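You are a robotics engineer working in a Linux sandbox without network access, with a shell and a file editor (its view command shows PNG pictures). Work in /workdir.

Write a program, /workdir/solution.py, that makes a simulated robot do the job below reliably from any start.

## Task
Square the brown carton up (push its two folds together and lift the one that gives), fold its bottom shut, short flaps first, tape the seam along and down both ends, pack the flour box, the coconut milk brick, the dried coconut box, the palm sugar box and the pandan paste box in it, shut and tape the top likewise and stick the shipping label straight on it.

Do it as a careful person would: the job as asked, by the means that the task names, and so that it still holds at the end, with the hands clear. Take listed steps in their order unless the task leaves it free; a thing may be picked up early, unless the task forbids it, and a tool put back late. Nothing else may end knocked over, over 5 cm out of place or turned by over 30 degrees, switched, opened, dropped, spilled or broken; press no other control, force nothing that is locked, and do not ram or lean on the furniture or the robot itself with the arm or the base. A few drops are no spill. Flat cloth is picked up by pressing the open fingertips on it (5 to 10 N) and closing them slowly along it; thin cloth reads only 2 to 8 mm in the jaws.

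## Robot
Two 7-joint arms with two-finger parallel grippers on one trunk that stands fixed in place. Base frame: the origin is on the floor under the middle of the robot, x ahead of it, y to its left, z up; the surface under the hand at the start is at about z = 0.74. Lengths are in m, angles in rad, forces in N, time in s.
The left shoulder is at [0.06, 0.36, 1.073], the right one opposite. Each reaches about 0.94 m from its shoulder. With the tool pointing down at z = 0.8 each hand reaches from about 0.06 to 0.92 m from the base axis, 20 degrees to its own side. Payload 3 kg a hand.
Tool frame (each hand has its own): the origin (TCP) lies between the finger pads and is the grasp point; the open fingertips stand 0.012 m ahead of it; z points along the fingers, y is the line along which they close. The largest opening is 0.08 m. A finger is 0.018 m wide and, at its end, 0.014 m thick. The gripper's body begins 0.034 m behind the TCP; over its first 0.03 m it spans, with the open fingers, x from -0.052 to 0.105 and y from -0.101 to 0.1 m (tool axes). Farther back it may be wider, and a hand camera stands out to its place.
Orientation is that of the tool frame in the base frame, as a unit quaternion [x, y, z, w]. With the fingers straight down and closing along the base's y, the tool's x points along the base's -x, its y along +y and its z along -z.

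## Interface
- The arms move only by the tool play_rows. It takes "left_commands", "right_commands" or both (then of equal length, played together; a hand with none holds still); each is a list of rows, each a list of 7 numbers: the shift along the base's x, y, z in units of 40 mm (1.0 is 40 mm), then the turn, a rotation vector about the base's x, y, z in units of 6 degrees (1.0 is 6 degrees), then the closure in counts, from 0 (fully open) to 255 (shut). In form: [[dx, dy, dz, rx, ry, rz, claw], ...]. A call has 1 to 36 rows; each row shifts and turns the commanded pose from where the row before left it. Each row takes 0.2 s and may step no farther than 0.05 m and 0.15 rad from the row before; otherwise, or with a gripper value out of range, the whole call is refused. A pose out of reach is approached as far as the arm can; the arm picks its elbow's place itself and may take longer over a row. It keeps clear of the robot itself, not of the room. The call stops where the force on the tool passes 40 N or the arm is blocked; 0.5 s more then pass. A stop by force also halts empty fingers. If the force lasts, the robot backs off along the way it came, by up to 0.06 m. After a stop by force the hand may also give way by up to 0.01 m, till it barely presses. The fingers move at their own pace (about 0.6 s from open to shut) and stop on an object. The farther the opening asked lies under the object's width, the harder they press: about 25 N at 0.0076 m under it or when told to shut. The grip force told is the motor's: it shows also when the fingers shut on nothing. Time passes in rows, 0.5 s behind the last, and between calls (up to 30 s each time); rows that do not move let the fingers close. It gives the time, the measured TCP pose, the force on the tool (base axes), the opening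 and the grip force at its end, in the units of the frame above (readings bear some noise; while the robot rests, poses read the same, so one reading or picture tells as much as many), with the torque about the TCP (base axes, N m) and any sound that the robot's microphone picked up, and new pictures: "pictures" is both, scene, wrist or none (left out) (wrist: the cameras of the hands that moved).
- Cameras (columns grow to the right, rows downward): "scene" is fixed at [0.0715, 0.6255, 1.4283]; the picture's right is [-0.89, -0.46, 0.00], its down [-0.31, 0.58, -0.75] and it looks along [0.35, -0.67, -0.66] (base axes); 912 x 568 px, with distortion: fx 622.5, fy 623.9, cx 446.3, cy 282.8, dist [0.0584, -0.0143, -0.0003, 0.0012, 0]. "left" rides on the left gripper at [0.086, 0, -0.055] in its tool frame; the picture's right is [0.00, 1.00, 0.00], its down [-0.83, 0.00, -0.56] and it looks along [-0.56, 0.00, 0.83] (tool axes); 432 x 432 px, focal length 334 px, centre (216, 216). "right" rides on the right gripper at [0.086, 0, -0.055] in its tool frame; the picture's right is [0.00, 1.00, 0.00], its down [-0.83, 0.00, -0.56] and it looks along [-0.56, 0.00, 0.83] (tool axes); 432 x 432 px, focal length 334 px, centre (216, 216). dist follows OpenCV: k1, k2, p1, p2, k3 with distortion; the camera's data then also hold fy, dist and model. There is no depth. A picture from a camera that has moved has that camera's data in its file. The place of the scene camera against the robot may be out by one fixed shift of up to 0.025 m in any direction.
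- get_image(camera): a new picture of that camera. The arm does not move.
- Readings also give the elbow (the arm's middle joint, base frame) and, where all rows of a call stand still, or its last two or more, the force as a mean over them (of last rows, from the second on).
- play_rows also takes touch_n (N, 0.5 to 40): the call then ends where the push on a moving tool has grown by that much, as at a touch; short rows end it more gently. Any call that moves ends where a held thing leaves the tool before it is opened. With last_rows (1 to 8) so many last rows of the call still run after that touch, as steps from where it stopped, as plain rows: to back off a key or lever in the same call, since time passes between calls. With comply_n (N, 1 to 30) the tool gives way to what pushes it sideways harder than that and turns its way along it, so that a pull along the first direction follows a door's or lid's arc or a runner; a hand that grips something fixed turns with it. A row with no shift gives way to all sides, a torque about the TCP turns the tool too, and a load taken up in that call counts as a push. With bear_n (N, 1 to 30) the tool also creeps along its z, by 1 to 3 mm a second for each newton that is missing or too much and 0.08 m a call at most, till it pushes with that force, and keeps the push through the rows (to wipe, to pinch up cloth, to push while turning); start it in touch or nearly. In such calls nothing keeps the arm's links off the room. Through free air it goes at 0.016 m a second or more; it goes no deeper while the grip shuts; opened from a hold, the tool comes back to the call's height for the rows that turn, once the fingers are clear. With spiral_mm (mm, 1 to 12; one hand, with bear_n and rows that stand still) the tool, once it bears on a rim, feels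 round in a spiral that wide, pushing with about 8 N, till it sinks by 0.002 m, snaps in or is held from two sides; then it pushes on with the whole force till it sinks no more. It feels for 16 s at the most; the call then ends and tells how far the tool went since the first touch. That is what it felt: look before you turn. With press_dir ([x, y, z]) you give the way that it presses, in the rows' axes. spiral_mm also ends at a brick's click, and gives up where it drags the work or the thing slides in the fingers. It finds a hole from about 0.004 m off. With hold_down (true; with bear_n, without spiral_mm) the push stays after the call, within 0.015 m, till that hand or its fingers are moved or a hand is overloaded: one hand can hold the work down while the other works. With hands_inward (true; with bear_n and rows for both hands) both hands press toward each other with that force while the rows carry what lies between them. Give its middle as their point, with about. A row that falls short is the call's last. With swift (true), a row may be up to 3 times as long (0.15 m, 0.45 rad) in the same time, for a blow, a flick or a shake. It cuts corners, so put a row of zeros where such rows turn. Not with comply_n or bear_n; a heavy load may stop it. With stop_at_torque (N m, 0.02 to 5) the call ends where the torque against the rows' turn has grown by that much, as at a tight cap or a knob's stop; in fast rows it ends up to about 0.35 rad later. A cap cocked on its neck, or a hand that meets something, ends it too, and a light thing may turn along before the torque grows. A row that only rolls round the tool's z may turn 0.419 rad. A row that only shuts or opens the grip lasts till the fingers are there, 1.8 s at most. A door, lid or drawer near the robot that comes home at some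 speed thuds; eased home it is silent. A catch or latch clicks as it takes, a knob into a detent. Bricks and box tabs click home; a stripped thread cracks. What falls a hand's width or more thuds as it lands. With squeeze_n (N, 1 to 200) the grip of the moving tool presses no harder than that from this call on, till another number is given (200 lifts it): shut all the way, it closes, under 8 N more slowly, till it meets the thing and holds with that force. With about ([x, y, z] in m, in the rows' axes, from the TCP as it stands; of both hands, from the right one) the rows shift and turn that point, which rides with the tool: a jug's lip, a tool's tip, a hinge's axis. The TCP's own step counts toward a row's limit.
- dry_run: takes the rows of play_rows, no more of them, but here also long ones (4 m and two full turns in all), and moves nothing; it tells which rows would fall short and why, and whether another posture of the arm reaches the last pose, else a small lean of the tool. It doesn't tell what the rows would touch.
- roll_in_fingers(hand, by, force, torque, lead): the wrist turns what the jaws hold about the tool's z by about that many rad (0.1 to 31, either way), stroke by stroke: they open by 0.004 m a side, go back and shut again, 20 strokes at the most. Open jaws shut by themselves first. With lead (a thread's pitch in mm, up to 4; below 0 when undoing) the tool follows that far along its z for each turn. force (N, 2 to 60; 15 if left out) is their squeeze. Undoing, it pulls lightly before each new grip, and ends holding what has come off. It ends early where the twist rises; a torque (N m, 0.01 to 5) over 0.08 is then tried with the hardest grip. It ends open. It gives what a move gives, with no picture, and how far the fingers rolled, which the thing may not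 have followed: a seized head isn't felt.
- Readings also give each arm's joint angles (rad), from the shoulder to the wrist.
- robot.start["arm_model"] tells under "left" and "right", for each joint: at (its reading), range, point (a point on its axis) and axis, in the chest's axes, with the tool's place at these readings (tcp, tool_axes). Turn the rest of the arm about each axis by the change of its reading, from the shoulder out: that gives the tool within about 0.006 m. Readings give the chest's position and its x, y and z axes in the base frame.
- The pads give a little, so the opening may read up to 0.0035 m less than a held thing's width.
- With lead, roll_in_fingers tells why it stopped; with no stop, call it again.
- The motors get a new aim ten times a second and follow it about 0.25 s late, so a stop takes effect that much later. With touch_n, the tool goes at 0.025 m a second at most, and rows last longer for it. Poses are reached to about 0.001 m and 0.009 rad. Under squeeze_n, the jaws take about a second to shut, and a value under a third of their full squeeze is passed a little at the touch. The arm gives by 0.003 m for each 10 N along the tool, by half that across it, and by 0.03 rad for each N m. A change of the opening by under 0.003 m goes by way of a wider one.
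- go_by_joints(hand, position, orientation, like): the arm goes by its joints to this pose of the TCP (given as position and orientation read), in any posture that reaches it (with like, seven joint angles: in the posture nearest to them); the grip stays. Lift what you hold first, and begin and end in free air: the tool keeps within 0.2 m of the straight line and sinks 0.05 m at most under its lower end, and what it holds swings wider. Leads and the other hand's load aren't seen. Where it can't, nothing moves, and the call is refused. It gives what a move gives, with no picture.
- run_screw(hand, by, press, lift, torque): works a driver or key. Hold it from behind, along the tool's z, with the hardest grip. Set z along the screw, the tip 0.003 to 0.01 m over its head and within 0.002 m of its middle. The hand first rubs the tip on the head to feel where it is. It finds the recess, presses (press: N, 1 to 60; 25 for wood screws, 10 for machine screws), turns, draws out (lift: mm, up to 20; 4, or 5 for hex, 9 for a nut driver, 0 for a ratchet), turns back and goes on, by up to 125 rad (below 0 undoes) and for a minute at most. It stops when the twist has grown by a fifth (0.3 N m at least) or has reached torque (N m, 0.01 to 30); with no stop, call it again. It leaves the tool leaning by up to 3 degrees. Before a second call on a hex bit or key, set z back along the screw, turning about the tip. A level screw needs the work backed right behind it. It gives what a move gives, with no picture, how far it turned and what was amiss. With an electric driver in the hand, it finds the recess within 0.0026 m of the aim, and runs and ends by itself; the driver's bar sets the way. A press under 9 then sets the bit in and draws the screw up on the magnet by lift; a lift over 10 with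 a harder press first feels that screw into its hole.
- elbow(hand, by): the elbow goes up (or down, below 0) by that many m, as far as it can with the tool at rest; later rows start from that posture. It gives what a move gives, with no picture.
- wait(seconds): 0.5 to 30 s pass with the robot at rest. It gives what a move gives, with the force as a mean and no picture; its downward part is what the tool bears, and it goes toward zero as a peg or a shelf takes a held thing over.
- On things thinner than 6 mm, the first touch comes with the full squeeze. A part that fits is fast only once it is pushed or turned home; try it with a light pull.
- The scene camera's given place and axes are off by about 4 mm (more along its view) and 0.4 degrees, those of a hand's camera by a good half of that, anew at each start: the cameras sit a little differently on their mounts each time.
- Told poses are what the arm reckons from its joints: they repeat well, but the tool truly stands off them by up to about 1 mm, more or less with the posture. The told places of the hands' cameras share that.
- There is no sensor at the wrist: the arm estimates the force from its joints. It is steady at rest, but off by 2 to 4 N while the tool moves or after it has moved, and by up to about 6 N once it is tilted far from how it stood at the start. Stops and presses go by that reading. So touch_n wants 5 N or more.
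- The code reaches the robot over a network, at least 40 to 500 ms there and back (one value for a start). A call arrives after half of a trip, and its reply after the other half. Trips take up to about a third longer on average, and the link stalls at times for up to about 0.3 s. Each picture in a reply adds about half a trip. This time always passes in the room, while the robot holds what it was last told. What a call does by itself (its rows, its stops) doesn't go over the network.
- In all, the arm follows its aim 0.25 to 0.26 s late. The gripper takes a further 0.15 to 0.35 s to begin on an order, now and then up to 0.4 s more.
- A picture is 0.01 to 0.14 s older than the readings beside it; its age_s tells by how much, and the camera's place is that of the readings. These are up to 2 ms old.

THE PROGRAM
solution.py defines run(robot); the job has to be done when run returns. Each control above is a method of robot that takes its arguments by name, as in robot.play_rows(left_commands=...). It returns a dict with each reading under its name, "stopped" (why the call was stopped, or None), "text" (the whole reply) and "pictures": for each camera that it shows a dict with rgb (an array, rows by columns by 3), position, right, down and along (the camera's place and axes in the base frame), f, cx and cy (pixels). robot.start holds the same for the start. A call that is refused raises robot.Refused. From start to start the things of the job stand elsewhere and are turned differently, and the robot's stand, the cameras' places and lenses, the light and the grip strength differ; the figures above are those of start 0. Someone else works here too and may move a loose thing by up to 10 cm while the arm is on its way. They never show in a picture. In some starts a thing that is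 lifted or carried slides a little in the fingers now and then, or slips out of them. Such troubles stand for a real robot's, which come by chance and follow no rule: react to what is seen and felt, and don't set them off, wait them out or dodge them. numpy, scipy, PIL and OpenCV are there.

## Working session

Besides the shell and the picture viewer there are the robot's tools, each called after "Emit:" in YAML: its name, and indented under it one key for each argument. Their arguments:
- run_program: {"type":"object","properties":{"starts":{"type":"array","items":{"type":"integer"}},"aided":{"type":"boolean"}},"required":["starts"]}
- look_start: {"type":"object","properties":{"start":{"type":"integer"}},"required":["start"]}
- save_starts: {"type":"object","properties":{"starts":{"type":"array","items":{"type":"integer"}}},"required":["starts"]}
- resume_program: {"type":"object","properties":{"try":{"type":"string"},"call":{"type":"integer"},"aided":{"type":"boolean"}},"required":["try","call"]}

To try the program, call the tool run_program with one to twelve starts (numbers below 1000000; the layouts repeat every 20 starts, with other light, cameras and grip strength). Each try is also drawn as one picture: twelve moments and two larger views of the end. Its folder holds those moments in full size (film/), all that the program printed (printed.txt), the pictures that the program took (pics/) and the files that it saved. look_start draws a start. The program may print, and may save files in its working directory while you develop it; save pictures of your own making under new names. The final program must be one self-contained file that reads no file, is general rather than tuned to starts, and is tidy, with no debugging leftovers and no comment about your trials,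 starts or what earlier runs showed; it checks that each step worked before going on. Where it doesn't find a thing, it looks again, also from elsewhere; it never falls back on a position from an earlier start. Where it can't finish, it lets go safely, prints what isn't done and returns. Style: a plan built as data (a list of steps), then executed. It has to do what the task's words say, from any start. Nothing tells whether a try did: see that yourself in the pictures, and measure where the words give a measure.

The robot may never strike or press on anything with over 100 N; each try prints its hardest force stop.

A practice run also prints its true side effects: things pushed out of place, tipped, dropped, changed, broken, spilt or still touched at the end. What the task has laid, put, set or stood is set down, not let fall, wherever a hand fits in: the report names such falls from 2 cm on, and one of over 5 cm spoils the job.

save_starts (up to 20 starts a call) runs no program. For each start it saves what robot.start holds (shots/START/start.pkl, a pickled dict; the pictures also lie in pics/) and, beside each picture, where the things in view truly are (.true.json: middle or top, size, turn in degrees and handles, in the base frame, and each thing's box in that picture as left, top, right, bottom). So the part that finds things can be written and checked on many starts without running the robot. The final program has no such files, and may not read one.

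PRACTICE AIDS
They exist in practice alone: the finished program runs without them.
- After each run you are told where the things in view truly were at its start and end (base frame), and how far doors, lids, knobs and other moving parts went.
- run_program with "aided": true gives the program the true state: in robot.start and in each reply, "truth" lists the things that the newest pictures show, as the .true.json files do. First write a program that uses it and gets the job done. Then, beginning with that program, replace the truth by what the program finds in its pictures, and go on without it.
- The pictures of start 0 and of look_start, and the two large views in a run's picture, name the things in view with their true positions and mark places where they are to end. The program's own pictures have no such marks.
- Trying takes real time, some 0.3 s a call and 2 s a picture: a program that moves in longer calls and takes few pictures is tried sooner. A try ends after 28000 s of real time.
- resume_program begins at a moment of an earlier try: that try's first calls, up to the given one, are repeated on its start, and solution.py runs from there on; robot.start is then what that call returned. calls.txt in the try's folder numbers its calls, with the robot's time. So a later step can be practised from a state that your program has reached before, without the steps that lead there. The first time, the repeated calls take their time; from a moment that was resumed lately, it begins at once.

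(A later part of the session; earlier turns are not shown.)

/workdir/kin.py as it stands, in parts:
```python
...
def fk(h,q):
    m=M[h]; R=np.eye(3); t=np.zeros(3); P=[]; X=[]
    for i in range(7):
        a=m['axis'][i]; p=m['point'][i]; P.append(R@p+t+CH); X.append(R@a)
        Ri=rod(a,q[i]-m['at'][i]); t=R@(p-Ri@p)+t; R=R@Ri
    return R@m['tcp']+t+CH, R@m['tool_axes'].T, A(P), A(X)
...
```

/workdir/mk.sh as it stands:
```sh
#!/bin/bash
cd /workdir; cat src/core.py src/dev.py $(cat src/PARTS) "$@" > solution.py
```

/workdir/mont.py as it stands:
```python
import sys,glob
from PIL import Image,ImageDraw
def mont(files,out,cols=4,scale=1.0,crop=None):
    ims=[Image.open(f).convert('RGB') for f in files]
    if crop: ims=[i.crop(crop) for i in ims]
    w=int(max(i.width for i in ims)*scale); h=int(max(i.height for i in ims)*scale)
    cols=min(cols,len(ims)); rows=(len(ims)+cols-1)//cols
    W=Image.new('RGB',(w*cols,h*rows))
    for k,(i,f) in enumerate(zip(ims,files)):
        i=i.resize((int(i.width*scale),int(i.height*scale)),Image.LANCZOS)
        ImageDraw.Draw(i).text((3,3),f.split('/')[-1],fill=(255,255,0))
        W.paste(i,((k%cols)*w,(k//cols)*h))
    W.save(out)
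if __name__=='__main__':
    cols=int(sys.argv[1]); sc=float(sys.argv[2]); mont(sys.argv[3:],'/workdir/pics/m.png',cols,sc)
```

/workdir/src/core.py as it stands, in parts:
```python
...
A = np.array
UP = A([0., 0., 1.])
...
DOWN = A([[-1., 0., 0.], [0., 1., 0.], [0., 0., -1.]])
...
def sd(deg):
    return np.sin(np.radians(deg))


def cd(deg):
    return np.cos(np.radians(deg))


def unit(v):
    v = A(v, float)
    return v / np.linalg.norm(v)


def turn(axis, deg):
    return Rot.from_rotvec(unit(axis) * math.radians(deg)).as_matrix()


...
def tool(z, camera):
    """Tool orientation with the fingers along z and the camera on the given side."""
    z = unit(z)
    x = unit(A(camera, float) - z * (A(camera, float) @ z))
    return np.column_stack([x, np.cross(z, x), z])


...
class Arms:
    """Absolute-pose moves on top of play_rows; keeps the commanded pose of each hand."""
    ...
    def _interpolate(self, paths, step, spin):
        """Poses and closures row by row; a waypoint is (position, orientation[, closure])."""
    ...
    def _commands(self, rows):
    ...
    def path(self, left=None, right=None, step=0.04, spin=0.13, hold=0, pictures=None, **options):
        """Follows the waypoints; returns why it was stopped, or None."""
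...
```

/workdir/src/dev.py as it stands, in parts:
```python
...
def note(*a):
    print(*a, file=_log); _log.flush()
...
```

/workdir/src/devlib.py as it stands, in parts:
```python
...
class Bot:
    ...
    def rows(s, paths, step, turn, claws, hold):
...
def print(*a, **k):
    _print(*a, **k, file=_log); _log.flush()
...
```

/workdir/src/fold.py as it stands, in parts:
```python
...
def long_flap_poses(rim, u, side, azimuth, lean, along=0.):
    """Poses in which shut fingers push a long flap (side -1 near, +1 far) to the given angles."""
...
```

```bash
cd /workdir; cat src/core.py src/dev.py src/square.py src/fold.py; ls exp; cat exp/c6.py
```

```text
import math

import cv2
import numpy as np
from scipy.spatial.transform import Rotation as Rot

A = np.array
UP = A([0., 0., 1.])
HANDS = ('left', 'right')
DOWN = A([[-1., 0., 0.], [0., 1., 0.], [0., 0., -1.]])
TIP = 0.012                                   # fingertips ahead of the TCP
CAM_AT = A([0.086, 0., -0.055])               # hand camera in the tool frame
CAM_AXES = np.column_stack([[0, 1, 0], [-0.828, 0, -0.5607], [-0.5607, 0, 0.828]])


class Trouble(Exception):
    """A step did not work out."""


def sd(deg):
    return np.sin(np.radians(deg))


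def cd(deg):
    return np.cos(np.radians(deg))


def unit(v):
    v = A(v, float)
    return v / np.linalg.norm(v)


def turn(axis, deg):
    return Rot.from_rotvec(unit(axis) * math.radians(deg)).as_matrix()


def heading(deg):
    return A([cd(deg), sd(deg), 0.])


def bearing(v):
    return math.degrees(math.atan2(v[1], v[0]))


def wrap(deg, period=360.):
    return (deg + period / 2) % period - period / 2


def tool(z, camera):
    """Tool orientation with the fingers along z and the camera on the given side."""
    z = unit(z)
    x = unit(A(camera, float) - z * (A(camera, float) @ z))
    return np.column_stack([x, np.cross(z, x), z])


def view_pose(eye, target, right=(0, 1, 0)):
    """Tool pose that puts the hand's camera at eye, looking at target."""
    along = unit(A(target) - A(eye))
    r = unit(A(right, float) - along * (A(right, float) @ along))
    R = Rot.from_matrix(np.column_stack([r, np.cross(along, r), along]) @ CAM_AXES.T).as_matrix()
    return A(eye) - R @ CAM_AT, R


def claw(opening):
    return int(round(np.clip(255 * (1 - opening / 0.08), 0, 255)))


class Arms:
    """Absolute-pose moves on top of play_rows; keeps the commanded pose of each hand."""

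    def __init__(self, robot):
        self.robot = robot
        self.last = robot.start
        self.p, self.R, self.c = {}, {}, {}
        for h in HANDS:
            self.sync(h)
            self.c[h] = 255 if self.last[h + '_finger_force'] > 3 else claw(self.width(h))

    def pos(self, h):
        return A(self.last[h + '_position'], float)

    def rot(self, h):
        return Rot.from_quat(self.last[h + '_orientation']).as_matrix()

    def force(self, h):
        return A(self.last[h + '_ft_force'], float)

    def width(self, h):
        return self.last[h + '_gripper_width']

    def sync(self, h):
        self.p[h], self.R[h] = self.pos(h), self.rot(h)

    def _interpolate(self, paths, step, spin):
        """Poses and closures row by row; a waypoint is (position, orientation[, closure])."""
        now = {h: (self.p[h], self.R[h], self.c[h]) for h in paths}
        rows = []
        for k in range(len(next(iter(paths.values())))):
            legs, n = {}, 1
            for h, path in paths.items():
                p0, R0, c0 = now[h]
                w = path[k]
                p = p0 if w[0] is None else A(w[0], float)
                R = R0 if w[1] is None else w[1]
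                c = w[2] if len(w) > 2 else c0
                rv = Rot.from_matrix(R @ R0.T).as_rotvec()
                n = max(n, math.ceil(np.linalg.norm(p - p0) / step - 1e-6), math.ceil(np.linalg.norm(rv) / spin - 1e-6))
                legs[h], now[h] = (p0, p - p0, R0, rv, c), (p, R, c)
            for i in range(1, n + 1):
                rows.append({h: (p0 + d * i / n, Rot.from_rotvec(rv * i / n).as_matrix() @ R0, c)
                             for h, (p0, d, R0, rv, c) in legs.items()})
        return rows

    def _commands(self, rows):
        out = {}
        for h in rows[0]:
            p0, R0, out[h + '_commands'] = self.p[h], self.R[h], []
            for row in rows:
                p, R, c = row[h]
                rv = Rot.from_matrix(R @ R0.T).as_rotvec()
                out[h + '_commands'].append([*map(float, (p - p0) / 0.04), *map(float, np.degrees(rv) / 6), int(c)])
                p0, R0 = p, R
        return out

    def path(self, left=None, right=None, step=0.04, spin=0.13, hold=0, pictures=None, **options):
        """Follows the waypoints; returns why it was stopped, or None."""
        paths = {h: v for h, v in (('left', left), ('right', right)) if v is not None}
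        rows = self._interpolate(paths, step, spin)
        rows += rows[-1:] * hold
        while rows:
            chunk, rows = rows[:36], rows[36:]
            extra = {'pictures': pictures} if pictures and not rows else {}
            self.last = self.robot.play_rows(**self._commands(chunk), **extra, **options)
            why = self.last['stopped']
            for h in paths:
                self.p[h], self.R[h], self.c[h] = chunk[-1][h]
            if why:
                for h in paths if 'left the tool' in why or 'as was asked' in why else HANDS:
                    self.sync(h)
                note('STOPPED', why)
                return why
            for h in paths:
                if options.get('bear_n') or options.get('comply_n') or 'short' in self.last['text']:
                    self.sync(h)
            if 'short' in self.last['text']:
                note('SHORT', [l for l in self.last['text'].split('\n') if 'short' in l])
        return None

    def go(self, h, p=None, R=None, c=None, **kw):
        return self.path(**{h: [(p, R) if c is None else (p, R, c)]}, **kw)

    def by(self, h, d, **kw):
        return self.go(h, self.p[h] + A(d), **kw)

    def grip(self, h, c, **kw):
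        return self.go(h, None, None, c, **kw)

    def wait(self, seconds):
        self.last = self.robot.wait(seconds=seconds)

    def picture(self, camera):
        reply = self.robot.get_image(camera=camera)
        if 'left_position' in reply:
            self.last = reply
        return reply['pictures'][camera]
_log = open('log.txt', 'w')
def note(*a):
    print(*a, file=_log); _log.flush()
f3 = lambda v, n=0: " ".join(f"{x:.{n}f}" for x in v)
def show(b, tag='', hands=HANDS):
    o = f"[{tag}] t={b.last.get('clock')}"
    for h in hands:
        e = np.degrees(Rot.from_matrix(b.rot(h) @ b.R[h].T).magnitude())
        o += f" | {h[0].upper()} {f3(b.pos(h)*1000)} e {f3((b.pos(h)-b.p[h])*1000)} {e:.1f}d F {f3(b.force(h),0)} w {b.width(h)*1000:.1f}"
    note(o)
def joints(b, h): note('    q', h, f3(b.last[h+'_joint angles'], 2), 'elbow', f3(b.last[h+'_elbow'], 2))
def T(b, name):
    l = [t for t in b.last.get('truth', []) if t['name'] == name]
    return l[0] if l else None
def true_carton(b, pic=True, tag=''):
    """centre and axes [el, ew, eh] from the truth"""
    if pic: b.picture('scene')
    side = {'front': (0, 0.0868), 'back': (0, -0.0868), 'left': (-0.1218, 0), 'right': (0.1218, 0)}
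    X, Y, o = [], [], ''
    for t in sorted(b.last.get('truth', []), key=lambda t: t['name'][::-1]):
        w = t['name'].split()
        if w[:2] != ['brown', 'carton'] or w[-1] == 'inside': continue
        if len(w) == 2: X.append([*side['front'], 0]); Y.append(t['centre']); continue
        if w[2] not in side: note('??', t); continue
        if w[3] == 'wall': X.append([*side[w[2]], 0]); Y.append(t['centre'])
        else:
            X.append([*side[w[2]], (0.051 if w[2] in ('front', 'back') else 0.047) * (1 if w[3] == 'top' else -1)]); Y.append(t['pivot'])
        o += f" {w[2][0]}{w[3][0].upper()}={t['now']:.0f}"
    X, Y = A(X), A(Y)
    if len(X) < 3: note('   carton?', o); return None
    R = Rot.align_vectors(Y - Y.mean(0), X - X.mean(0))[0].as_matrix(); c = Y.mean(0) - R @ X.mean(0)
    note(f"   {tag} C {f3(c*1000)} yaw {bearing(R[:,0]):.1f} eh {f3(R[:,2],2)} res {np.abs(X@R.T+c-Y).max()*1000:.0f}{o}")
    return c, R
TABLE = 0.74
LENGTH, WIDTH, BOARD = 0.24, 0.17, 0.0035     # carton: hinge to hinge, and its board
FLAP = 0.086
RIM = 0.051                                   # hinges of the long flaps from the middle
SHORT_RIM = 0.047                             # hinges of the short flaps


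def open_flat(b, c, u, shift):
    """Pushes the folds together, lifts the right one and swings the walls past upright."""
    v = np.cross(UP, u)
    z = u * sd(8) - UP * cd(8)
    R = tool(z, -u)
    left = c - u * (LENGTH / 2 + 0.013) + UP * 0.003 - z * TIP
    right = c + u * (LENGTH / 2 + WIDTH + 0.015) + UP * 0.005 - z * TIP
    b.path(left=[(left + UP * 0.12, R, 110)], right=[(right + UP * 0.12, R, 110)])
    b.path(left=[(left + UP * 0.01, R)], right=[(right + UP * 0.01, R)], step=0.03)
    b.path(left=[(left, R)], right=[(right, R)], step=0.004, hold=1)
    b.by('right', -u * 0.03, step=0.002, touch_n=7)
    edge = A([0.009, 0, 0.006])
    fold = b.p['right'] + R @ edge
    b.by('right', -u * 0.005, step=0.002)
    b.by('right', UP * 0.012, step=0.003)
    b.by('right', -u * 0.012, step=0.002, hold=2)
    heel = A([-0.009, 0, 0.012])
    foot = left + R @ heel

    def pusher(a, s):
        lean = np.interp(a, [10, 60, 120], [-8, -5, 0])
        Ra = tool(-u * sd(lean) - UP * cd(lean), -u)
        return fold + u * (s - 0.003 + WIDTH * (cd(a) - cd(2))) + UP * WIDTH * (sd(a) - sd(2)) - Ra @ edge, Ra

    def stop(a, s):
        lean = np.interp(a, [10, 50], [8, 20])
        Ra = tool(u * sd(lean) - UP * cd(lean), -u)
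        back = max(0, 0.020 - 0.066 * cd(a) / sd(a))
        return foot + UP * 0.018 * (sd(lean) - sd(8)) + u * (s - back) - Ra @ heel, Ra

    swing = [(a, np.interp(a, [30, 90], [0, shift])) for a in range(13, 107, 3)]
    b.path(right=[pusher(*w) for w in swing], left=[stop(*w) for w in swing])
    b.wait(20)
    swing = range(103, 38, -3)
    b.path(right=[pusher(a, shift) for a in swing], left=[stop(max(a, 60), shift) for a in swing])
    b.by('right', u * 0.03 + UP * 0.05)
    return lambda a: stop(max(a, 60), shift)


def overfold(b, c, u, a0, stop):
    """Takes the raised fold between the fingers and sets the creases well past square."""
    v = np.cross(UP, u)
    gap = 0.034

    def vee(a, out=0., lift=0.):
        mid = u * cd(a / 2) + UP * sd(a / 2)
        corner = c + u * (LENGTH / 2 + WIDTH * cd(a)) + UP * (BOARD + WIDTH * sd(a)) + mid * BOARD / sd(a / 2)
        return corner - mid * (gap / 2 * cd(a / 2) / sd(a / 2) - TIP - out) + UP * lift, tool(-mid, -v)

    def swing(start, end, lift, with_stop):
        angles = list(np.linspace(start, end, int(abs(end - start) / 3) + 1)[1:])
        while angles:
            why = b.path(right=[vee(a, 0, lift(a)) for a in angles], left=[stop(a) for a in angles] if with_stop else None)
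            if not why:
                break
            if 'left the tool' not in why:
                raise Trouble('the carton jammed while it was squared')
            near = int(np.argmin([np.linalg.norm(vee(a)[0] - b.pos('right')) for a in angles]))
            angles = angles[near + 1:]

    b.go('right', *vee(a0, 0.07), claw(gap))
    b.go('right', *vee(a0, 0.002), step=0.01)
    swing(a0, 112, lambda a: np.interp(a, [100, 112], [0.002, 0]), True); show(b, 112)
    b.by('left', -u * 0.02 + UP * 0.03, step=0.01)
    b.by('left', -u * 0.10 + UP * 0.15)
    swing(112, 133, lambda a: 0, False); show(b, 133)
    b.wait(30)
    swing(133, 82, lambda a: np.interp(a, [85, 105], [0.012, 0]), False)
    b.go('right', *vee(82, 0.06, 0.012))


def quarter_turn(b, c, u, sense, lowest, c_end, u_end, grip_at=A([0., 0., 0.])):
    """Clamps the short walls between the hands and rolls the carton by a right angle about its length."""
    reach = LENGTH / 2 + BOARD + 0.0143
    out = np.cross(UP, u)

    def hands(centre, axis, roll, gap):
        spin = turn(axis, sense * (roll - 45))
        at = centre + turn(axis, sense * roll) @ turn(UP, bearing(axis) - bearing(u)) @ grip_at
        return {h: (at + s * axis * (reach + gap), spin @ tool(-s * axis - UP, s * axis - UP))
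                for h, s in (('left', -1), ('right', 1))}

    def move(states, **kw):
        poses = [hands(*s) for s in states]
        return b.path(**{h: [(*q[h], claw(0.06)) for q in poses] for h in HANDS}, **kw)

    high = TABLE + 0.185
    move([(c + UP * 0.12, u, 0, 0.03), (c, u, 0, 0.02)]); show(b, 'around')
    move([(c, u, 0, -0.003)], step=0.004, hold=3); show(b, 'clamp')
    top, top_end = A([*c[:2], high]), A([*c_end[:2], high])
    move([(top, u, 0, -0.003)], step=0.02)
    yaw = wrap(bearing(u_end) - bearing(u))
    move([(top + (top_end - top) * k, turn(UP, yaw * k) @ u, 90 * k, -0.003) for k in np.linspace(0, 1, 19)[1:]], hold=3); show(b, 'turned')
    end = A([*c_end[:2], TABLE + lowest + 0.001])
    move([(end + UP * 0.01, u_end, 90, -0.003)], step=0.02)
    move([(end, u_end, 90, -0.003)], step=0.003, hold=3); show(b, 'down')
    move([(end, u_end, 90, 0.004)], step=0.002)
    move([(end, u_end, 90, 0.04), (end + UP * 0.1, u_end, 90, 0.06)], step=0.02)


def tuck_short_flaps(b, rim, u):
    """Both hands fold the short flaps in from the ends, well past level. rim: middle of the opening."""
    hinge = rim - UP * (RIM - SHORT_RIM)

    def move(states, **kw):
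        paths = {h: [] for h in HANDS}
        for inward, height, slope in states:
            for h, s in (('left', -1), ('right', 1)):
                R = tool(-s * u * cd(slope) - UP * sd(slope), -UP)
                tip = hinge + s * u * (LENGTH / 2 - inward) + UP * height
                paths[h].append((tip - R @ A([0.009, 0, TIP]), R, claw(0.03)))
        return b.path(**paths, **kw)

    move([(-0.06, 0.10, 25), (-0.02, 0.05, 25)])
    move([(0.012, 0.046, 25), (0.028, 0.032, 25), (0.028, 0.0035, 25)], step=0.006)
    move([(0.028, -0.005, 27), (0.026, -0.010, 32), (0.024, -0.014, 37)], step=0.003)
    b.wait(8)
    move([(0.025, 0.01, 30), (0.0, 0.06, 25)], step=0.01)
    move([(-0.06, 0.14, 40)])


def long_flap_poses(rim, u, side, azimuth, lean, along=0.):
    """Poses in which shut fingers push a long flap (side -1 near, +1 far) to the given angles."""
    w = np.cross(UP, u) * side
    ahead = turn(UP, azimuth) @ -w
    R = tool(ahead * sd(lean) - UP * cd(lean), -ahead)

    def pose(angle, clear=0.):
        radius = np.interp(angle, [20, 70], [0.068, 0.042])
        up, out = UP * cd(angle) - w * sd(angle), w * cd(angle) + UP * sd(angle)
        corners = [R @ A([x, y, TIP]) for x in (-0.008, 0.008) for y in (-0.014, 0.014)]
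        point = rim + w * WIDTH / 2 + u * along + up * radius + out * (BOARD + clear)
        return point - R @ A([0, 0, TIP]) + out * (R[:, 2] @ out * TIP - min(q @ out for q in corners)), R, 255
    return pose


def close_long_flaps(b, rim, u):
    w = np.cross(UP, u)
    R = tool(-UP, w)
    hold = rim + w * 0.04 + UP * (TIP - 0.004)
    b.go('right', hold + UP * 0.14, turn(UP, -90) @ DOWN, 0); b.go('right', None, R); joints(b, 'right')
    b.go('right', hold + UP * 0.04, step=0.02)
    b.go('right', hold, step=0.008, hold=1); show(b, 'straddle'); true_carton(b)
    near = long_flap_poses(rim, u, -1, -20, 45)
    b.path(left=[(near(0, 0.05)[0] + UP * 0.08, *near(0)[1:]), near(0, 0.015)]); show(b, 'near'); joints(b, 'left')
    for aa in ((0, 10, 20, 30), (40, 50, 60, 70, 80, 88)):
        b.path(left=[near(a) for a in aa], step=0.008, hold=1); show(b, aa[-1]); true_carton(b)
    b.by('right', UP * 0.12, step=0.02); true_carton(b)
    far = long_flap_poses(rim, u, 1, 0, 30)
    b.path(right=[(far(0, 0.03)[0] + UP * 0.07, *far(0)[1:]), far(0, 0.015)]); show(b, 'far'); joints(b, 'right')
    for aa in ((0, 10, 20, 30), (40, 50, 60, 70, 80, 88)):
        b.path(right=[far(a) for a in aa], step=0.008, hold=1); show(b, aa[-1]); true_carton(b)
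    b.wait(10)
    b.path(right=[far(a) for a in (75, 60, 45, 35)] + [(far(35, 0.03)[0] + UP * 0.1, None)], step=0.015)
    b.path(left=[near(a) for a in (75, 60, 45, 35)] + [(near(35, 0.03)[0] + UP * 0.08, None)], step=0.015)
    true_carton(b)
a1.py
a2.py
a3.py
a4.py
a5.py
a6.py
b1.py
b2.py
c1.py
c2.py
c3.py
c4.py
c5.py
c6.py
e1.py
e2.py
e3.py
g1.py
g2.py
g3.py
def run(robot):
    b = Arms(robot)
    c, R = true_carton(b); u = unit(R[:, 0] * [1, 1, 0])
    close_long_flaps(b, c + UP * RIM, u)
```

```bash
cd /workdir; python3 - <<'E'
s=open('src/core.py').read()
s=s.replace("""            if 'short' in self.last['text']:
                note('SHORT', [l for l in self.last['text'].split('\\n') if 'short' in l])
""","""            if 'short' in self.last['text']:
                note('SHORT', [l for l in self.last['text'].split('\\n') if 'short' in l])
            if rows:
                rows[:1] = self._interpolate({h: [rows[0][h]] for h in paths}, step * 1.01, spin * 1.01)
""")
open('src/core.py','w').write(s)
s=open('src/fold.py').read()
s=s.replace("turn(UP, -90) @ DOWN","turn(UP, 90) @ DOWN")
open('src/fold.py','w').write(s)
E
./mk.sh exp/c6.py; tail -5 runs/023_start4/calls.txt
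```

```text
81 306.4 s play_rows
82 307.1 s get_image
83 323.2 s wait
84 327.1 s play_rows
85 327.6 s get_image
```

Emit:
resume_program:
  try: "runs/023_start4"
  call: 85
  aided: true

```text
start 4: the program ran to its end; ended at 380 s after 22 calls; force stops 0; side effects: none; picture: runs/025_start4/film.png
truly, at the start (base frame, m): brown carton middle [0.518, -0.103, 0.742], turned -90.0 degrees; flour box middle [0.556, 0.106, 0.76], turned 20.0 degrees; brown carton inside top [0.473, -0.103, 0.828], turned -90.0 degrees; coconut milk brick middle [0.492, 0.274, 0.758], turned -14.0 degrees; dried coconut box middle [0.75, 0.028, 0.759], turned -112.0 degrees; palm sugar box middle [0.741, -0.165, 0.757], turned 2.0 degrees; pandan paste box middle [0.663, 0.21, 0.757], turned -151.0 degrees; shipping label middle [0.79, 0.185, 0.815], turned -59.0 degrees; wooden pusher middle [0.603, 0.325, 0.781], turned -90.0 degrees; brown carton back top flap middle [0.612, -0.273, 0.752], turned to 0.0 degrees (shut 90.0, open 0.0); brown carton front top flap middle [0.612, -0.103, 0.742], turned to 0.0 degrees (shut 90.0, open 0.0); brown carton back wall middle [0.518, -0.273, 0.752], turned to 178.0 degrees (shut 90.0, open 0.0); brown carton left top flap middle [0.608, -0.068, 0.749], turned to 0.0 degrees (shut 90.0, open 0.0); crank handle middle [0.49, 0.376, 0.753], turned 0.0 degrees; carton leaflet middle [0.932, -0.185, 0.873], turned -90.0 degrees; brown carton left wall middle [0.518, -0.068, 0.749], turned to 2.0 degrees (shut 90.0, open 0.0)
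truly, at the end (base frame, m): brown carton middle [0.379, -0.206, 0.872], turned -100.0 degrees; flour box middle [0.582, 0.085, 0.76], turned 44.0 degrees; brown carton inside top [0.463, -0.222, 0.919], turned -100.0 degrees; coconut milk brick middle [0.492, 0.274, 0.758], turned -14.0 degrees; dried coconut box middle [0.75, 0.028, 0.759], turned -112.0 degrees; palm sugar box middle [0.741, -0.165, 0.757], turned 2.0 degrees; pandan paste box middle [0.663, 0.21, 0.757], turned -151.0 degrees; shipping label middle [0.79, 0.185, 0.815], turned -59.0 degrees; brown carton front bottom flap middle [0.377, -0.206, 0.966], turned to 0.8 degrees (shut 90.0, open 0.0); brown carton back bottom flap middle [0.545, -0.242, 0.971], turned to 1.1 degrees (shut 90.0, open 0.0); brown carton left bottom flap middle [0.476, -0.146, 0.931], turned to 77.2 degrees (shut 90.0, open 0.0); brown carton right bottom flap middle [0.449, -0.303, 0.931], turned to 76.4 degrees (shut 90.0, open 0.0); brown carton left wall middle [0.486, -0.105, 0.875], turned to 88.3 degrees (shut 90.0, open 0.0); brown carton back wall middle [0.549, -0.242, 0.877], turned to 91.7 degrees (shut 90.0, open 0.0); brown carton right wall middle [0.442, -0.344, 0.874], turned to 88.3 degrees (shut 90.0, open 0.0); brown carton front top flap middle [0.38, -0.206, 0.778], turned to -2.1 degrees (shut 90.0, open 0.0)
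truly, parts that move: brown carton back top flap turns from 90 (shut) to 0 (open) degrees: 0 at the start, -0.9 to 1 on the way, -0.9 at the end; brown carton front top flap turns from 90 (shut) to 0 (open) degrees: 0 at the start, -2.1 to 0 on the way, -2.1 at the end; brown carton back wall turns from 90 (shut) to 0 (open) degrees: 178 at the start, 91.2 to 178 on the way, 91.7 at the end; brown carton left top flap turns from 90 (shut) to 0 (open) degrees: 0 at the start, 0 to 0.2 on the way, 0.2 at the end; brown carton left wall turns from 90 (shut) to 0 (open) degrees: 2 at the start, 2 to 88.8 on the way, 88.3 at the end; brown carton back bottom flap turns from 90 (shut) to 0 (open) degrees: 0 at the start, 0 to 1.9 on the way, 1.1 at the end; brown carton front bottom flap turns from 90 (shut) to 0 (open) degrees: 0.1 at the start, 0.1 to 0.8 on the way, 0.8 at the end; brown carton left bottom flap turns from 90 (shut) to 0 (open) degrees: 77.7 at the start, 77.2 to 91 on the way, 77.2 at the end
```

```bash
cd /workdir; ./lg
```

```text
    C 517 -191 876 yaw -89.3 eh 0.00 -0.00 -1.00 res 1 bB=0 lB=78 rB=77 fB=0 bT=1
    q right 0.42 -0.07 -0.09 2.13 -0.01 1.08 -2.83 elbow 0.12 -0.34 1.39
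[straddle] t=339.7 | L 516 36 1117 e -0 0 0 0.2d F 1 -1 -0 w 29.9 | R 557 -191 936 e 0 -0 1 0.4d F -1 1 1 w 79.8
    C 517 -191 876 yaw -89.3 eh 0.00 -0.00 -1.00 res 1 bB=0 lB=91 rB=91 fB=0 bT=1
SHORT ['left hand out of reach, approached as far as the arm can: row 6 (row 6: the arm would meet the other arm; short by 0.003 m and 0.017 rad)']
[near] t=343.2 | L 424 -96 1097 e 0 0 0 0.0d F 2 -0 0 w 0.0 | R 557 -191 936 e 0 -0 1 0.4d F -1 -1 1 w 80.0
    q left -1.89 0.07 2.88 2.51 0.39 -0.24 -0.27 elbow 0.10 0.31 1.39
SHORT ['left hand out of reach, approached as far as the arm can: row 1 (row 1: the arm would meet the other arm; short by 0.005 m and 0.017 rad)']
[30] t=344.4 | L 425 -98 1095 e 0 0 0 0.0d F 1 -1 1 w 0.0 | R 557 -191 936 e 0 -0 1 0.4d F -1 -1 1 w 80.0
    C 518 -191 876 yaw -89.5 eh 0.00 -0.00 -1.00 res 1 bB=0 lB=91 rB=91 fB=0 bT=1
SHORT ['left hand out of reach, approached as far as the arm can: row 1 (row 1: the arm would meet the other arm; short by 0.008 m and 0.035 rad)']
[88] t=346.2 | L 425 -98 1095 e 0 0 0 0.0d F 2 -2 0 w 0.0 | R 557 -191 936 e 0 -0 1 0.4d F -2 -1 1 w 80.0
    C 518 -191 876 yaw -89.5 eh 0.00 -0.00 -1.00 res 1 bB=0 lB=91 rB=91 fB=0 bT=1
    C 517 -191 876 yaw -89.4 eh 0.00 -0.00 -1.00 res 2 bB=0 lB=78 rB=77 fB=0 bT=1
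[far] t=352.5 | L 424 -99 1095 e -1 -1 0 0.0d F 2 -1 2 w 0.0 | R 634 -190 1007 e 1 -0 1 0.2d F 0 2 0 w 0.0
    q right 0.30 0.56 -0.07 1.41 0.15 1.70 -2.94 elbow 0.29 -0.30 1.30
[30] t=355.2 | L 425 -99 1095 e -0 -1 0 0.0d F 0 -2 1 w 0.0 | R 583 -191 996 e 0 -0 0 0.2d F -0 1 -2 w 0.0
    C 484 -190 877 yaw -89.7 eh 0.01 -0.01 -1.00 res 2 bB=1 lB=78 rB=77 fB=0 bT=0
[88] t=358.9 | L 425 -99 1095 e -0 -0 -0 0.0d F 1 -1 1 w 0.0 | R 567 -191 949 e 1 -0 3 0.2d F 3 -1 6 w 0.0
    C 467 -191 874 yaw -90.4 eh 0.03 -0.00 -1.00 res 2 bB=2 lB=77 rB=76 fB=0 bT=-1
    C 464 -224 874 yaw -101.1 eh 0.03 -0.00 -1.00 res 1 bB=1 lB=77 rB=76 fB=1 fT=-2
```

```bash
cd /workdir; cat kin.py; grep -rh "meet the other" runs/*/log.txt | sort | uniq -c | head
```

```text
import pickle, numpy as np, sys
sys.path.insert(0,'/workdir')
from scipy.spatial.transform import Rotation as Rot
A=np.array
_s=pickle.load(open('/workdir/shots/4/start.pkl','rb')); M=_s['arm_model']; CH=A([0,0,1.073])
def rod(a,t):
    K=A([[0,-a[2],a[1]],[a[2],0,-a[0]],[-a[1],a[0],0]]); return np.eye(3)+np.sin(t)*K+(1-np.cos(t))*K@K
for h in M:
    for k in ('at','range','point','axis','tcp','tool_axes'): M[h][k]=A(M[h][k],float)
    M[h]['axis']/=np.linalg.norm(M[h]['axis'],axis=1)[:,None]
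def fk(h,q):
    m=M[h]; R=np.eye(3); t=np.zeros(3); P=[]; X=[]
    for i in range(7):
        a=m['axis'][i]; p=m['point'][i]; P.append(R@p+t+CH); X.append(R@a)
        Ri=rod(a,q[i]-m['at'][i]); t=R@(p-Ri@p)+t; R=R@Ri
    return R@m['tcp']+t+CH, R@m['tool_axes'].T, A(P), A(X)
def ik(h,p,R,q0=None,it=60,pull=0.3):
    m=M[h]; lo,hi=m['range'].T; q=(m['at'] if q0 is None else A(q0,float)).copy(); mid=(lo+hi)/2; half=(hi-lo)/2
    for k in range(it):
        pp,RR,P,X=fk(h,q); e=np.r_[p-pp,0.3*Rot.from_matrix(R@RR.T).as_rotvec()]
        J=np.vstack([np.cross(X,pp-P).T,0.3*X.T]); Ji=J.T@np.linalg.inv(J@J.T+1e-4*np.eye(6))
        z=(q-mid)/half; g=-pull*z**5*(k<it-8)
        dq=Ji@e+(np.eye(7)-Ji@J)@g; n=np.abs(dq).max()
        if n>0.3: dq*=0.3/n
        q=np.clip(q+dq,lo,hi)
        if n<1e-4: break
    return q, np.linalg.norm(e), np.minimum(q-lo,hi-q).min()
def track(h,poses,q0=None,start=None,n=8):
    """follow poses from the start posture; returns [(q, err, margin, elbow, wrist)]"""
    q=M[h]['at'] if q0 is None else q0; p0,R0=fk(h,q)[:2]; out=[]
    for p,R in poses:
        rv=Rot.from_matrix(R@R0.T).as_rotvec(); k=max(1,int(max(np.linalg.norm(rv)/0.3,np.linalg.norm(p-p0)/0.08)))
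        for t in np.arange(1,k+1)/k: q,e,mg=ik(h,p0+(p-p0)*t,Rot.from_rotvec(rv*t).as_matrix()@R0,q,it=20)
        P=fk(h,q)[2]; out.append((q,e,mg,P[3],P[4])); p0,R0=p,R
    return out
def report(h,poses,q0=None):
    o=track(h,poses,q0)
    for (p,R),(q,e,mg,el,wr) in zip(poses,o): print(h[0],np.round(p,2),'q',np.round(q,1),'err %.3f mg %.2f'%(e,mg),'el',np.round(el,2),'wr',np.round(wr,2))
    return o[-1][0]
      1 SHORT ['left hand out of reach, approached as far as the arm can: row 1 (row 1: the arm would meet the other arm; short by 0.005 m and 0.017 rad)']
      2 SHORT ['left hand out of reach, approached as far as the arm can: row 1 (row 1: the arm would meet the other arm; short by 0.008 m and 0.035 rad)']
      1 SHORT ['left hand out of reach, approached as far as the arm can: row 1 (row 1: the arm would meet the other arm; short by 0.027 m and 0.087 rad)']
      1 SHORT ['left hand out of reach, approached as far as the arm can: row 13 (row 13: the arm would meet the other arm; short by 0.015 m and 0.122 rad)']
      1 SHORT ['left hand out of reach, approached as far as the arm can: row 2 (row 2: the arm would meet the other arm; short by 0.015 m and 0.07 rad)']
      1 SHORT ['left hand out of reach, approached as far as the arm can: row 6 (row 6: the arm would meet the other arm; short by 0.003 m and 0.017 rad)']
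```

```bash
cd /workdir; cat > /tmp/t.py <<'E'
from kin import *
np.set_printoptions(precision=3,suppress=True)
L=fk('left',[-1.89,0.07,2.88,2.51,0.39,-0.24,-0.27]); R=fk('right',[0.42,-0.07,-0.09,2.13,-0.01,1.08,-2.83])
print(L[0],L[2]); print(R[0],R[2]); print(M['left']['range'])
def seg(a,b,c,d):
    s=np.linspace(0,1,50)[:,None]; return np.linalg.norm((a+(b-a)*s)[:,None]-(c+(d-c)*s)[None],axis=2).min()
l=list(L[2][3:])+[L[0]]; r=list(R[2][3:])+[R[0]]
for i in range(4): print([round(seg(l[i],l[i+1],r[j],r[j+1]),3) for j in range(4)])
E
PYTHONPATH=. python3 /tmp/t.py
```

```text
[ 0.422 -0.099  1.094] [[ 0.06   0.36   1.073]
 [ 0.06   0.36   1.073]
 [ 0.053  0.381  1.388]
 [ 0.098  0.312  1.394]
 [ 0.265  0.05   1.153]
 [ 0.265  0.05   1.153]
 [ 0.372 -0.037  1.155]]
[ 0.558 -0.191  1.079] [[ 0.06  -0.36   1.073]
 [ 0.06  -0.36   1.073]
 [ 0.04  -0.369  1.388]
 [ 0.118 -0.342  1.394]
 [ 0.475 -0.219  1.286]
 [ 0.475 -0.219  1.286]
 [ 0.558 -0.19   1.179]]
[[-2.862  2.862]
 [-1.728  1.728]
 [-2.862  2.862]
 [ 0.105  3.037]
 [-2.862  2.862]
 [-0.576  3.124]
 [-3.648  2.077]]
[np.float64(0.36), np.float64(0.367), np.float64(0.365), np.float64(0.38)]
[np.float64(0.36), np.float64(0.367), np.float64(0.365), np.float64(0.38)]
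[np.float64(0.247), np.float64(0.247), np.float64(0.234), np.float64(0.241)]
[np.float64(0.232), np.float64(0.232), np.float64(0.184), np.float64(0.164)]
```

```bash
cd /workdir; python3 - <<'E'
s=open('src/fold.py').read()
s=s.replace("""    near = long_flap_poses(rim, u, -1, -20, 45)
    b.path(left=[(near(0, 0.05)[0] + UP * 0.08, *near(0)[1:]), near(0, 0.015)]); show""","""    near = long_flap_poses(rim, u, -1, -50, 40, -0.05)
    b.path(left=[(near(0, 0.05)[0] + UP * 0.03 - u * 0.1, *near(0)[1:]), near(0, 0.04), near(0, 0.015)]); show""")
s=s.replace("[0.068, 0.042]","[0.072, 0.042]")
s=s.replace("(near(35, 0.03)[0] + UP * 0.08, None)","(near(35, 0.03)[0] + UP * 0.03 - u * 0.1, None)")
open('src/fold.py','w').write(s)
E
./mk.sh exp/c6.py
```

```text
(no output)
```

Emit:
resume_program:
  try: "runs/023_start4"
  call: 85
  aided: true

```text
start 4: the program ran to its end; ended at 383 s after 22 calls; force stops 0; side effects: none; picture: runs/026_start4/film.png
truly, at the start (base frame, m): brown carton middle [0.518, -0.103, 0.742], turned -90.0 degrees; flour box middle [0.556, 0.106, 0.76], turned 20.0 degrees; brown carton inside top [0.473, -0.103, 0.828], turned -90.0 degrees; coconut milk brick middle [0.492, 0.274, 0.758], turned -14.0 degrees; dried coconut box middle [0.75, 0.028, 0.759], turned -112.0 degrees; palm sugar box middle [0.741, -0.165, 0.757], turned 2.0 degrees; pandan paste box middle [0.663, 0.21, 0.757], turned -151.0 degrees; shipping label middle [0.79, 0.185, 0.815], turned -59.0 degrees; wooden pusher middle [0.603, 0.325, 0.781], turned -90.0 degrees; brown carton back top flap middle [0.612, -0.273, 0.752], turned to 0.0 degrees (shut 90.0, open 0.0); brown carton front top flap middle [0.612, -0.103, 0.742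], turned to 0.0 degrees (shut 90.0, open 0.0); brown carton back wall middle [0.518, -0.273, 0.752], turned to 178.0 degrees (shut 90.0, open 0.0); brown carton left top flap middle [0.608, -0.068, 0.749], turned to 0.0 degrees (shut 90.0, open 0.0); crank handle middle [0.49, 0.376, 0.753], turned 0.0 degrees; carton leaflet middle [0.932, -0.185, 0.873], turned -90.0 degrees; brown carton left wall middle [0.518, -0.068, 0.749], turned to 2.0 degrees (shut 90.0, open 0.0)
truly, at the end (base frame, m): brown carton middle [0.513, -0.163, 0.876], turned -94.0 degrees; flour box middle [0.582, 0.085, 0.76], turned 44.0 degrees; coconut milk brick middle [0.492, 0.274, 0.758], turned -14.0 degrees; dried coconut box middle [0.75, 0.028, 0.759], turned -112.0 degrees; pandan paste box middle [0.663, 0.21, 0.757], turned -151.0 degrees; shipping label middle [0.79, 0.185, 0.815], turned -59.0 degrees; brown carton back bottom flap middle [0.683, -0.177, 0.969], turned to 5.3 degrees (shut 90.0, open 0.0); brown carton front bottom flap middle [0.518, -0.163, 0.97], turned to 6.3 degrees (shut 90.0, open 0.0); brown carton right bottom flap middle [0.594, -0.25, 0.933], turned to 76.5 degrees (shut 90.0, open 0.0); brown carton left bottom flap middle [0.606, -0.091, 0.932], turned to 77.2 degrees (shut 90.0, open 0.0); brown carton left wall middle [0.609, -0.049, 0.876], turned to 89.6 degrees (shut 90.0, open 0.0); brown carton back wall middle [0.686, -0.177, 0.876], turned to 90.4 degrees (shut 90.0, open 0.0); brown carton right wall middle [0.59, -0.292, 0.876], turned to 89.6 degrees (shut 90.0, open 0.0); brown carton front top flap middle [0.513, -0.163, 0.783], turned to 1.0 degrees (shut 90.0, open 0.0); brown carton left top flap middle [0.609, -0.048, 0.786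], turned to -0.9 degrees (shut 90.0, open 0.0); brown carton back top flap middle [0.693, -0.178, 0.782], turned to -10.0 degrees (shut 90.0, open 0.0)
truly, parts that move: brown carton back top flap turns from 90 (shut) to 0 (open) degrees: 0 at the start, -24.2 to 1.4 on the way, -10 at the end; brown carton front top flap turns from 90 (shut) to 0 (open) degrees: 0 at the start, 0 to 1.1 on the way, 1 at the end; brown carton back wall turns from 90 (shut) to 0 (open) degrees: 178 at the start, 90 to 178 on the way, 90.4 at the end; brown carton left top flap turns from 90 (shut) to 0 (open) degrees: 0 at the start, -0.9 to 0 on the way, -0.9 at the end; brown carton left wall turns from 90 (shut) to 0 (open) degrees: 2 at the start, 2 to 90 on the way, 89.6 at the end; brown carton back bottom flap turns from 90 (shut) to 0 (open) degrees: 0 at the start, 0 to 16.8 on the way, 5.3 at the end; brown carton front bottom flap turns from 90 (shut) to 0 (open) degrees: 0.1 at the start, 0.1 to 17.5 on the way, 6.3 at the end; brown carton left bottom flap turns from 90 (shut) to 0 (open) degrees: 77.7 at the start, 77.2 to 91.1 on the way, 77.2 at the end
```

```bash
cd /workdir; ./lg
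```

```text
    C 517 -191 876 yaw -89.3 eh 0.00 -0.00 -1.00 res 1 bB=0 lB=78 rB=77 fB=0 bT=1
    q right 0.42 -0.07 -0.09 2.14 -0.01 1.07 -2.82 elbow 0.12 -0.34 1.39
[straddle] t=339.7 | L 516 36 1117 e -0 0 0 0.2d F 1 -2 0 w 29.9 | R 557 -191 936 e 0 0 1 0.3d F -1 0 2 w 79.8
    C 517 -191 876 yaw -89.3 eh 0.00 -0.00 -1.00 res 1 bB=0 lB=91 rB=91 fB=0 bT=1
[near] t=343.7 | L 393 -137 1007 e -0 -0 -1 0.5d F 0 -1 0 w 0.0 | R 557 -191 936 e -0 -1 1 0.3d F -1 -0 1 w 80.0
    q left -1.77 -0.11 2.64 2.39 -0.74 -0.06 0.78 elbow 0.12 0.26 1.38
SHORT ['left hand out of reach, approached as far as the arm can: row 4 (row 4: the arm would meet the other arm; short by 0.007 m and 0.0 rad)']
[30] t=345.5 | L 412 -136 1008 e 0 0 0 0.0d F -0 -1 -1 w 0.0 | R 557 -191 936 e 0 -0 1 0.3d F -1 -1 1 w 80.0
    C 518 -191 877 yaw -89.6 eh -0.00 -0.00 -1.00 res 1 bB=0 lB=91 rB=91 fB=2 bT=1
SHORT ['left hand out of reach, approached as far as the arm can: row 1 (row 1: the arm would meet the other arm; short by 0.006 m and 0.0 rad)']
[88] t=347.3 | L 414 -136 1008 e 0 0 0 0.0d F -1 0 0 w 0.0 | R 557 -191 936 e -0 -0 1 0.3d F -1 -2 2 w 80.0
    C 518 -191 876 yaw -89.7 eh -0.00 -0.00 -1.00 res 2 bB=0 lB=91 rB=91 fB=4 bT=1
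    C 521 -191 876 yaw -90.2 eh -0.00 0.00 -1.00 res 2 bB=0 lB=78 rB=77 fB=2 fT=1
[far] t=353.2 | L 414 -137 1007 e 0 -0 -0 0.1d F 0 -2 -0 w 0.0 | R 634 -190 1010 e 0 -0 1 0.3d F 0 0 1 w 0.0
    q right 0.36 0.56 -0.15 1.40 0.18 1.71 -2.97 elbow 0.29 -0.29 1.30
[30] t=356.0 | L 410 -136 1006 e -5 0 -2 0.4d F -10 2 -2 w 0.0 | R 587 -191 1005 e 5 -1 7 0.4d F 15 -0 7 w 0.0
    C 498 -192 876 yaw -92.1 eh -0.00 0.00 -1.00 res 1 bB=11 lB=78 rB=77 fB=11 bT=-3
[88] t=359.8 | L 404 -137 1011 e -10 -1 4 0.7d F -28 6 6 w 0.0 | R 579 -192 959 e 13 -2 13 1.1d F 31 -3 16 w 0.0
    C 478 -192 878 yaw -92.1 eh -0.08 0.00 -1.00 res 1 bB=12 lB=78 rB=78 fB=13 bT=-24
    C 600 -170 876 yaw -94.6 eh -0.00 0.00 -1.00 res 1 bB=5 lB=77 rB=76 fB=6 fT=1
```

```bash
cd /workdir; ls runs/026_start4/pics runs/026_start4/film; python3 mont.py 2 0.8 $(ls runs/026_start4/pics/*scene.png | tail -6 | head -2) runs/026_start4/film/$(ls runs/026_start4/film | tail -2 | head -1)
```

```text
runs/026_start4/film:
00_327s.png
01_328s.png
02_328s.png
03_340s.png
04_346s.png
05_348s.png
06_351s.png
07_356s.png
08_360s.png
09_382s.png
10_382s.png
11_383s.png

runs/026_start4/pics:
116_scene.json
116_scene.png
117_scene.json
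117_scene.png
122_scene.json
122_scene.png
125_scene.json
125_scene.png
127_scene.json
127_scene.png
129_scene.json
129_scene.png
132_scene.json
132_scene.png
134_scene.json
134_scene.png
139_scene.json
139_scene.png
```

View /workdir/pics/m.png

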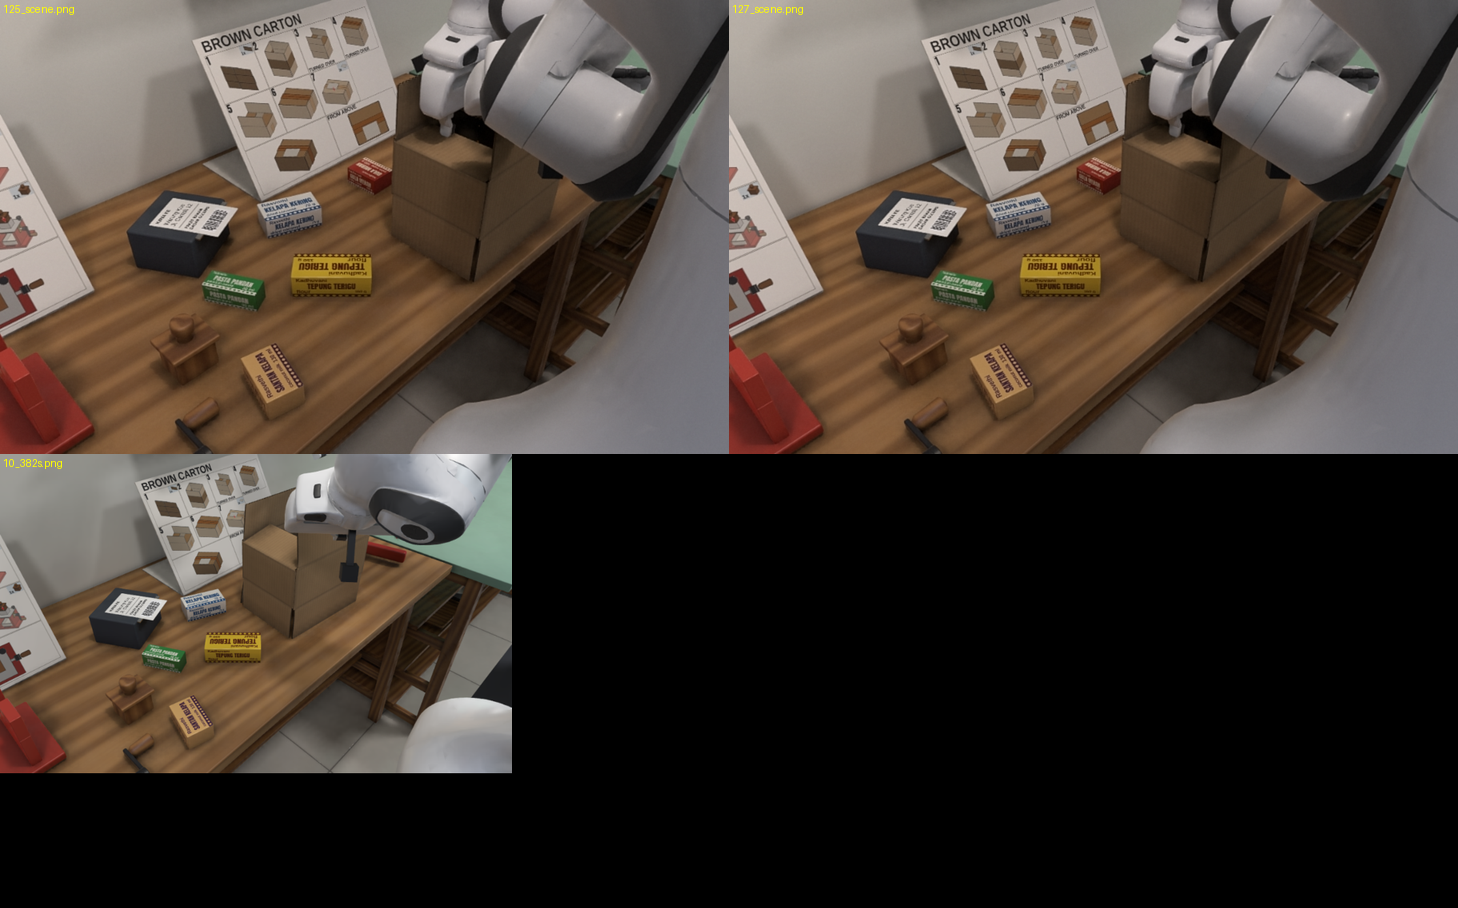

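```bash
cd /workdir; cat >> src/dev.py <<'E'
import re
def dry(b, left=None, right=None):
    """one row per waypoint"""
    paths = {h: v for h, v in (('left', left), ('right', right)) if v is not None}
    n = max(len(v) for v in paths.values())
    rows = [{h: (A(v[min(k, len(v)-1)][0]), v[min(k, len(v)-1)][1], b.c[h]) for h, v in paths.items()} for k in range(n)]
    return b.robot.dry_run(**b._commands(rows))
E
cat > exp/d1.py <<'E'
def run(robot):
    b = Arms(robot)
    P = A([0.55, -0.05, 1.0])
    def probe(tag, Rr, Rl, d, off=A([0,0,0.]), far=0.36):
        d = unit(d)
        ds = np.arange(far, 0, -0.01)[:35]
        r = dry(b, left=[(P + off + d * (far+0.05), Rl)] + [(P + off + d * s, Rl) for s in ds], right=[(P, Rr)])
        t = r['text']
        if tag == 'first': note(t, list(r.keys()))
        m = re.search(r'row (\d+): the arm would meet the other arm; short by ([\d.]+)', t)
        note(tag, (f"dist {ds[int(m[1])-2] + float(m[2]):.3f}" if m else t[:200]))
    Y = A([0, 1., 0]); X = A([1., 0, 0])
    probe('first', DOWN, DOWN, Y)
    probe('cams out', tool(-UP, -Y), tool(-UP, Y), Y)
    probe('cams in', tool(-UP, Y), tool(-UP, -Y), Y)
    probe('R down, L cam out', DOWN, tool(-UP, Y), Y)
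    for lean in (20, 45, 70, 90):
        probe(f'R down, L lean {lean} cam below', DOWN, tool(-Y * sd(lean) - UP * cd(lean), Y - UP*0.1), Y)
        probe(f'R down, L lean {lean} cam above', DOWN, tool(-Y * sd(lean) - UP * cd(lean), -Y + UP*0.1), Y)
        probe(f'R down, L lean {lean} cam near', DOWN, tool(-Y * sd(lean) - UP * cd(lean), -X), Y)
        probe(f'R camout, L lean {lean} cam below', tool(-UP, -Y), tool(-Y * sd(lean) - UP * cd(lean), Y - UP*0.1), Y)
        probe(f'both lean {lean} cam below', tool(Y * sd(lean) - UP * cd(lean), -Y - UP*0.1), tool(-Y * sd(lean) - UP * cd(lean), Y - UP*0.1), Y)
        probe(f'both lean {lean} cam near', tool(Y * sd(lean) - UP * cd(lean), -X), tool(-Y * sd(lean) - UP * cd(lean), -X), Y)
E
./mk.sh exp/d1.py
```

```text
(no output)
```

Emit:
run_program:
  starts: [4]
  aided: true

```text
start 4: the program ran to its end; ended at 13 s after 28 calls; force stops 0; side effects: none; picture: runs/027_start4/film.png
truly, at the start (base frame, m): brown carton middle [0.518, -0.103, 0.742], turned -90.0 degrees; flour box middle [0.556, 0.106, 0.76], turned 20.0 degrees; brown carton inside top [0.473, -0.103, 0.828], turned -90.0 degrees; coconut milk brick middle [0.492, 0.274, 0.758], turned -14.0 degrees; dried coconut box middle [0.75, 0.028, 0.759], turned -112.0 degrees; palm sugar box middle [0.741, -0.165, 0.757], turned 2.0 degrees; pandan paste box middle [0.663, 0.21, 0.757], turned -151.0 degrees; shipping label middle [0.79, 0.185, 0.815], turned -59.0 degrees; wooden pusher middle [0.603, 0.325, 0.781], turned -90.0 degrees; brown carton back top flap middle [0.612, -0.273, 0.752], turned to 0.0 degrees (shut 90.0, open 0.0); brown carton front top flap middle [0.612, -0.103, 0.742], turned to 0.0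 degrees (shut 90.0, open 0.0); brown carton back wall middle [0.518, -0.273, 0.752], turned to 178.0 degrees (shut 90.0, open 0.0); brown carton left top flap middle [0.608, -0.068, 0.749], turned to 0.0 degrees (shut 90.0, open 0.0); crank handle middle [0.49, 0.376, 0.753], turned 0.0 degrees; carton leaflet middle [0.932, -0.185, 0.873], turned -90.0 degrees; brown carton left wall middle [0.518, -0.068, 0.749], turned to 2.0 degrees (shut 90.0, open 0.0)
truly, at the end (base frame, m): brown carton middle [0.518, -0.103, 0.742], turned -90.0 degrees; flour box middle [0.556, 0.106, 0.76], turned 20.0 degrees; brown carton inside top [0.473, -0.103, 0.828], turned -90.0 degrees; coconut milk brick middle [0.492, 0.274, 0.758], turned -14.0 degrees; dried coconut box middle [0.75, 0.028, 0.759], turned -112.0 degrees; palm sugar box middle [0.741, -0.165, 0.757], turned 2.0 degrees; pandan paste box middle [0.663, 0.21, 0.757], turned -151.0 degrees; shipping label middle [0.79, 0.185, 0.815], turned -59.0 degrees; wooden pusher middle [0.603, 0.325, 0.781], turned -90.0 degrees; brown carton back top flap middle [0.612, -0.273, 0.752], turned to 0.0 degrees (shut 90.0, open 0.0); brown carton front top flap middle [0.612, -0.103, 0.742], turned to 0.0 degrees (shut 90.0, open 0.0); brown carton back wall middle [0.518, -0.273, 0.752], turned to 178.0 degrees (shut 90.0, open 0.0); brown carton left top flap middle [0.608, -0.068, 0.749], turned to 0.0 degrees (shut 90.0, open 0.0); crank handle middle [0.49, 0.376, 0.753], turned 0.0 degrees; carton leaflet middle [0.932, -0.185, 0.873], turned -90.0 degrees; brown carton left wall middle [0.518, -0.068, 0.749], turned to 2.0 degrees (shut 90.0, open 0.0)
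truly, parts that move: brown carton back top flap turns from 90 (shut) to 0 (open) degrees: 0 at the start, 0 to 0 on the way, 0 at the end; brown carton front top flap turns from 90 (shut) to 0 (open) degrees: 0 at the start, 0 to 0 on the way, 0 at the end; brown carton back wall turns from 90 (shut) to 0 (open) degrees: 178 at the start, 178 to 178 on the way, 178 at the end; brown carton left top flap turns from 90 (shut) to 0 (open) degrees: 0 at the start, 0 to 0 on the way, 0 at the end; brown carton left wall turns from 90 (shut) to 0 (open) degrees: 2 at the start, 2 to 2 on the way, 2 at the end
```

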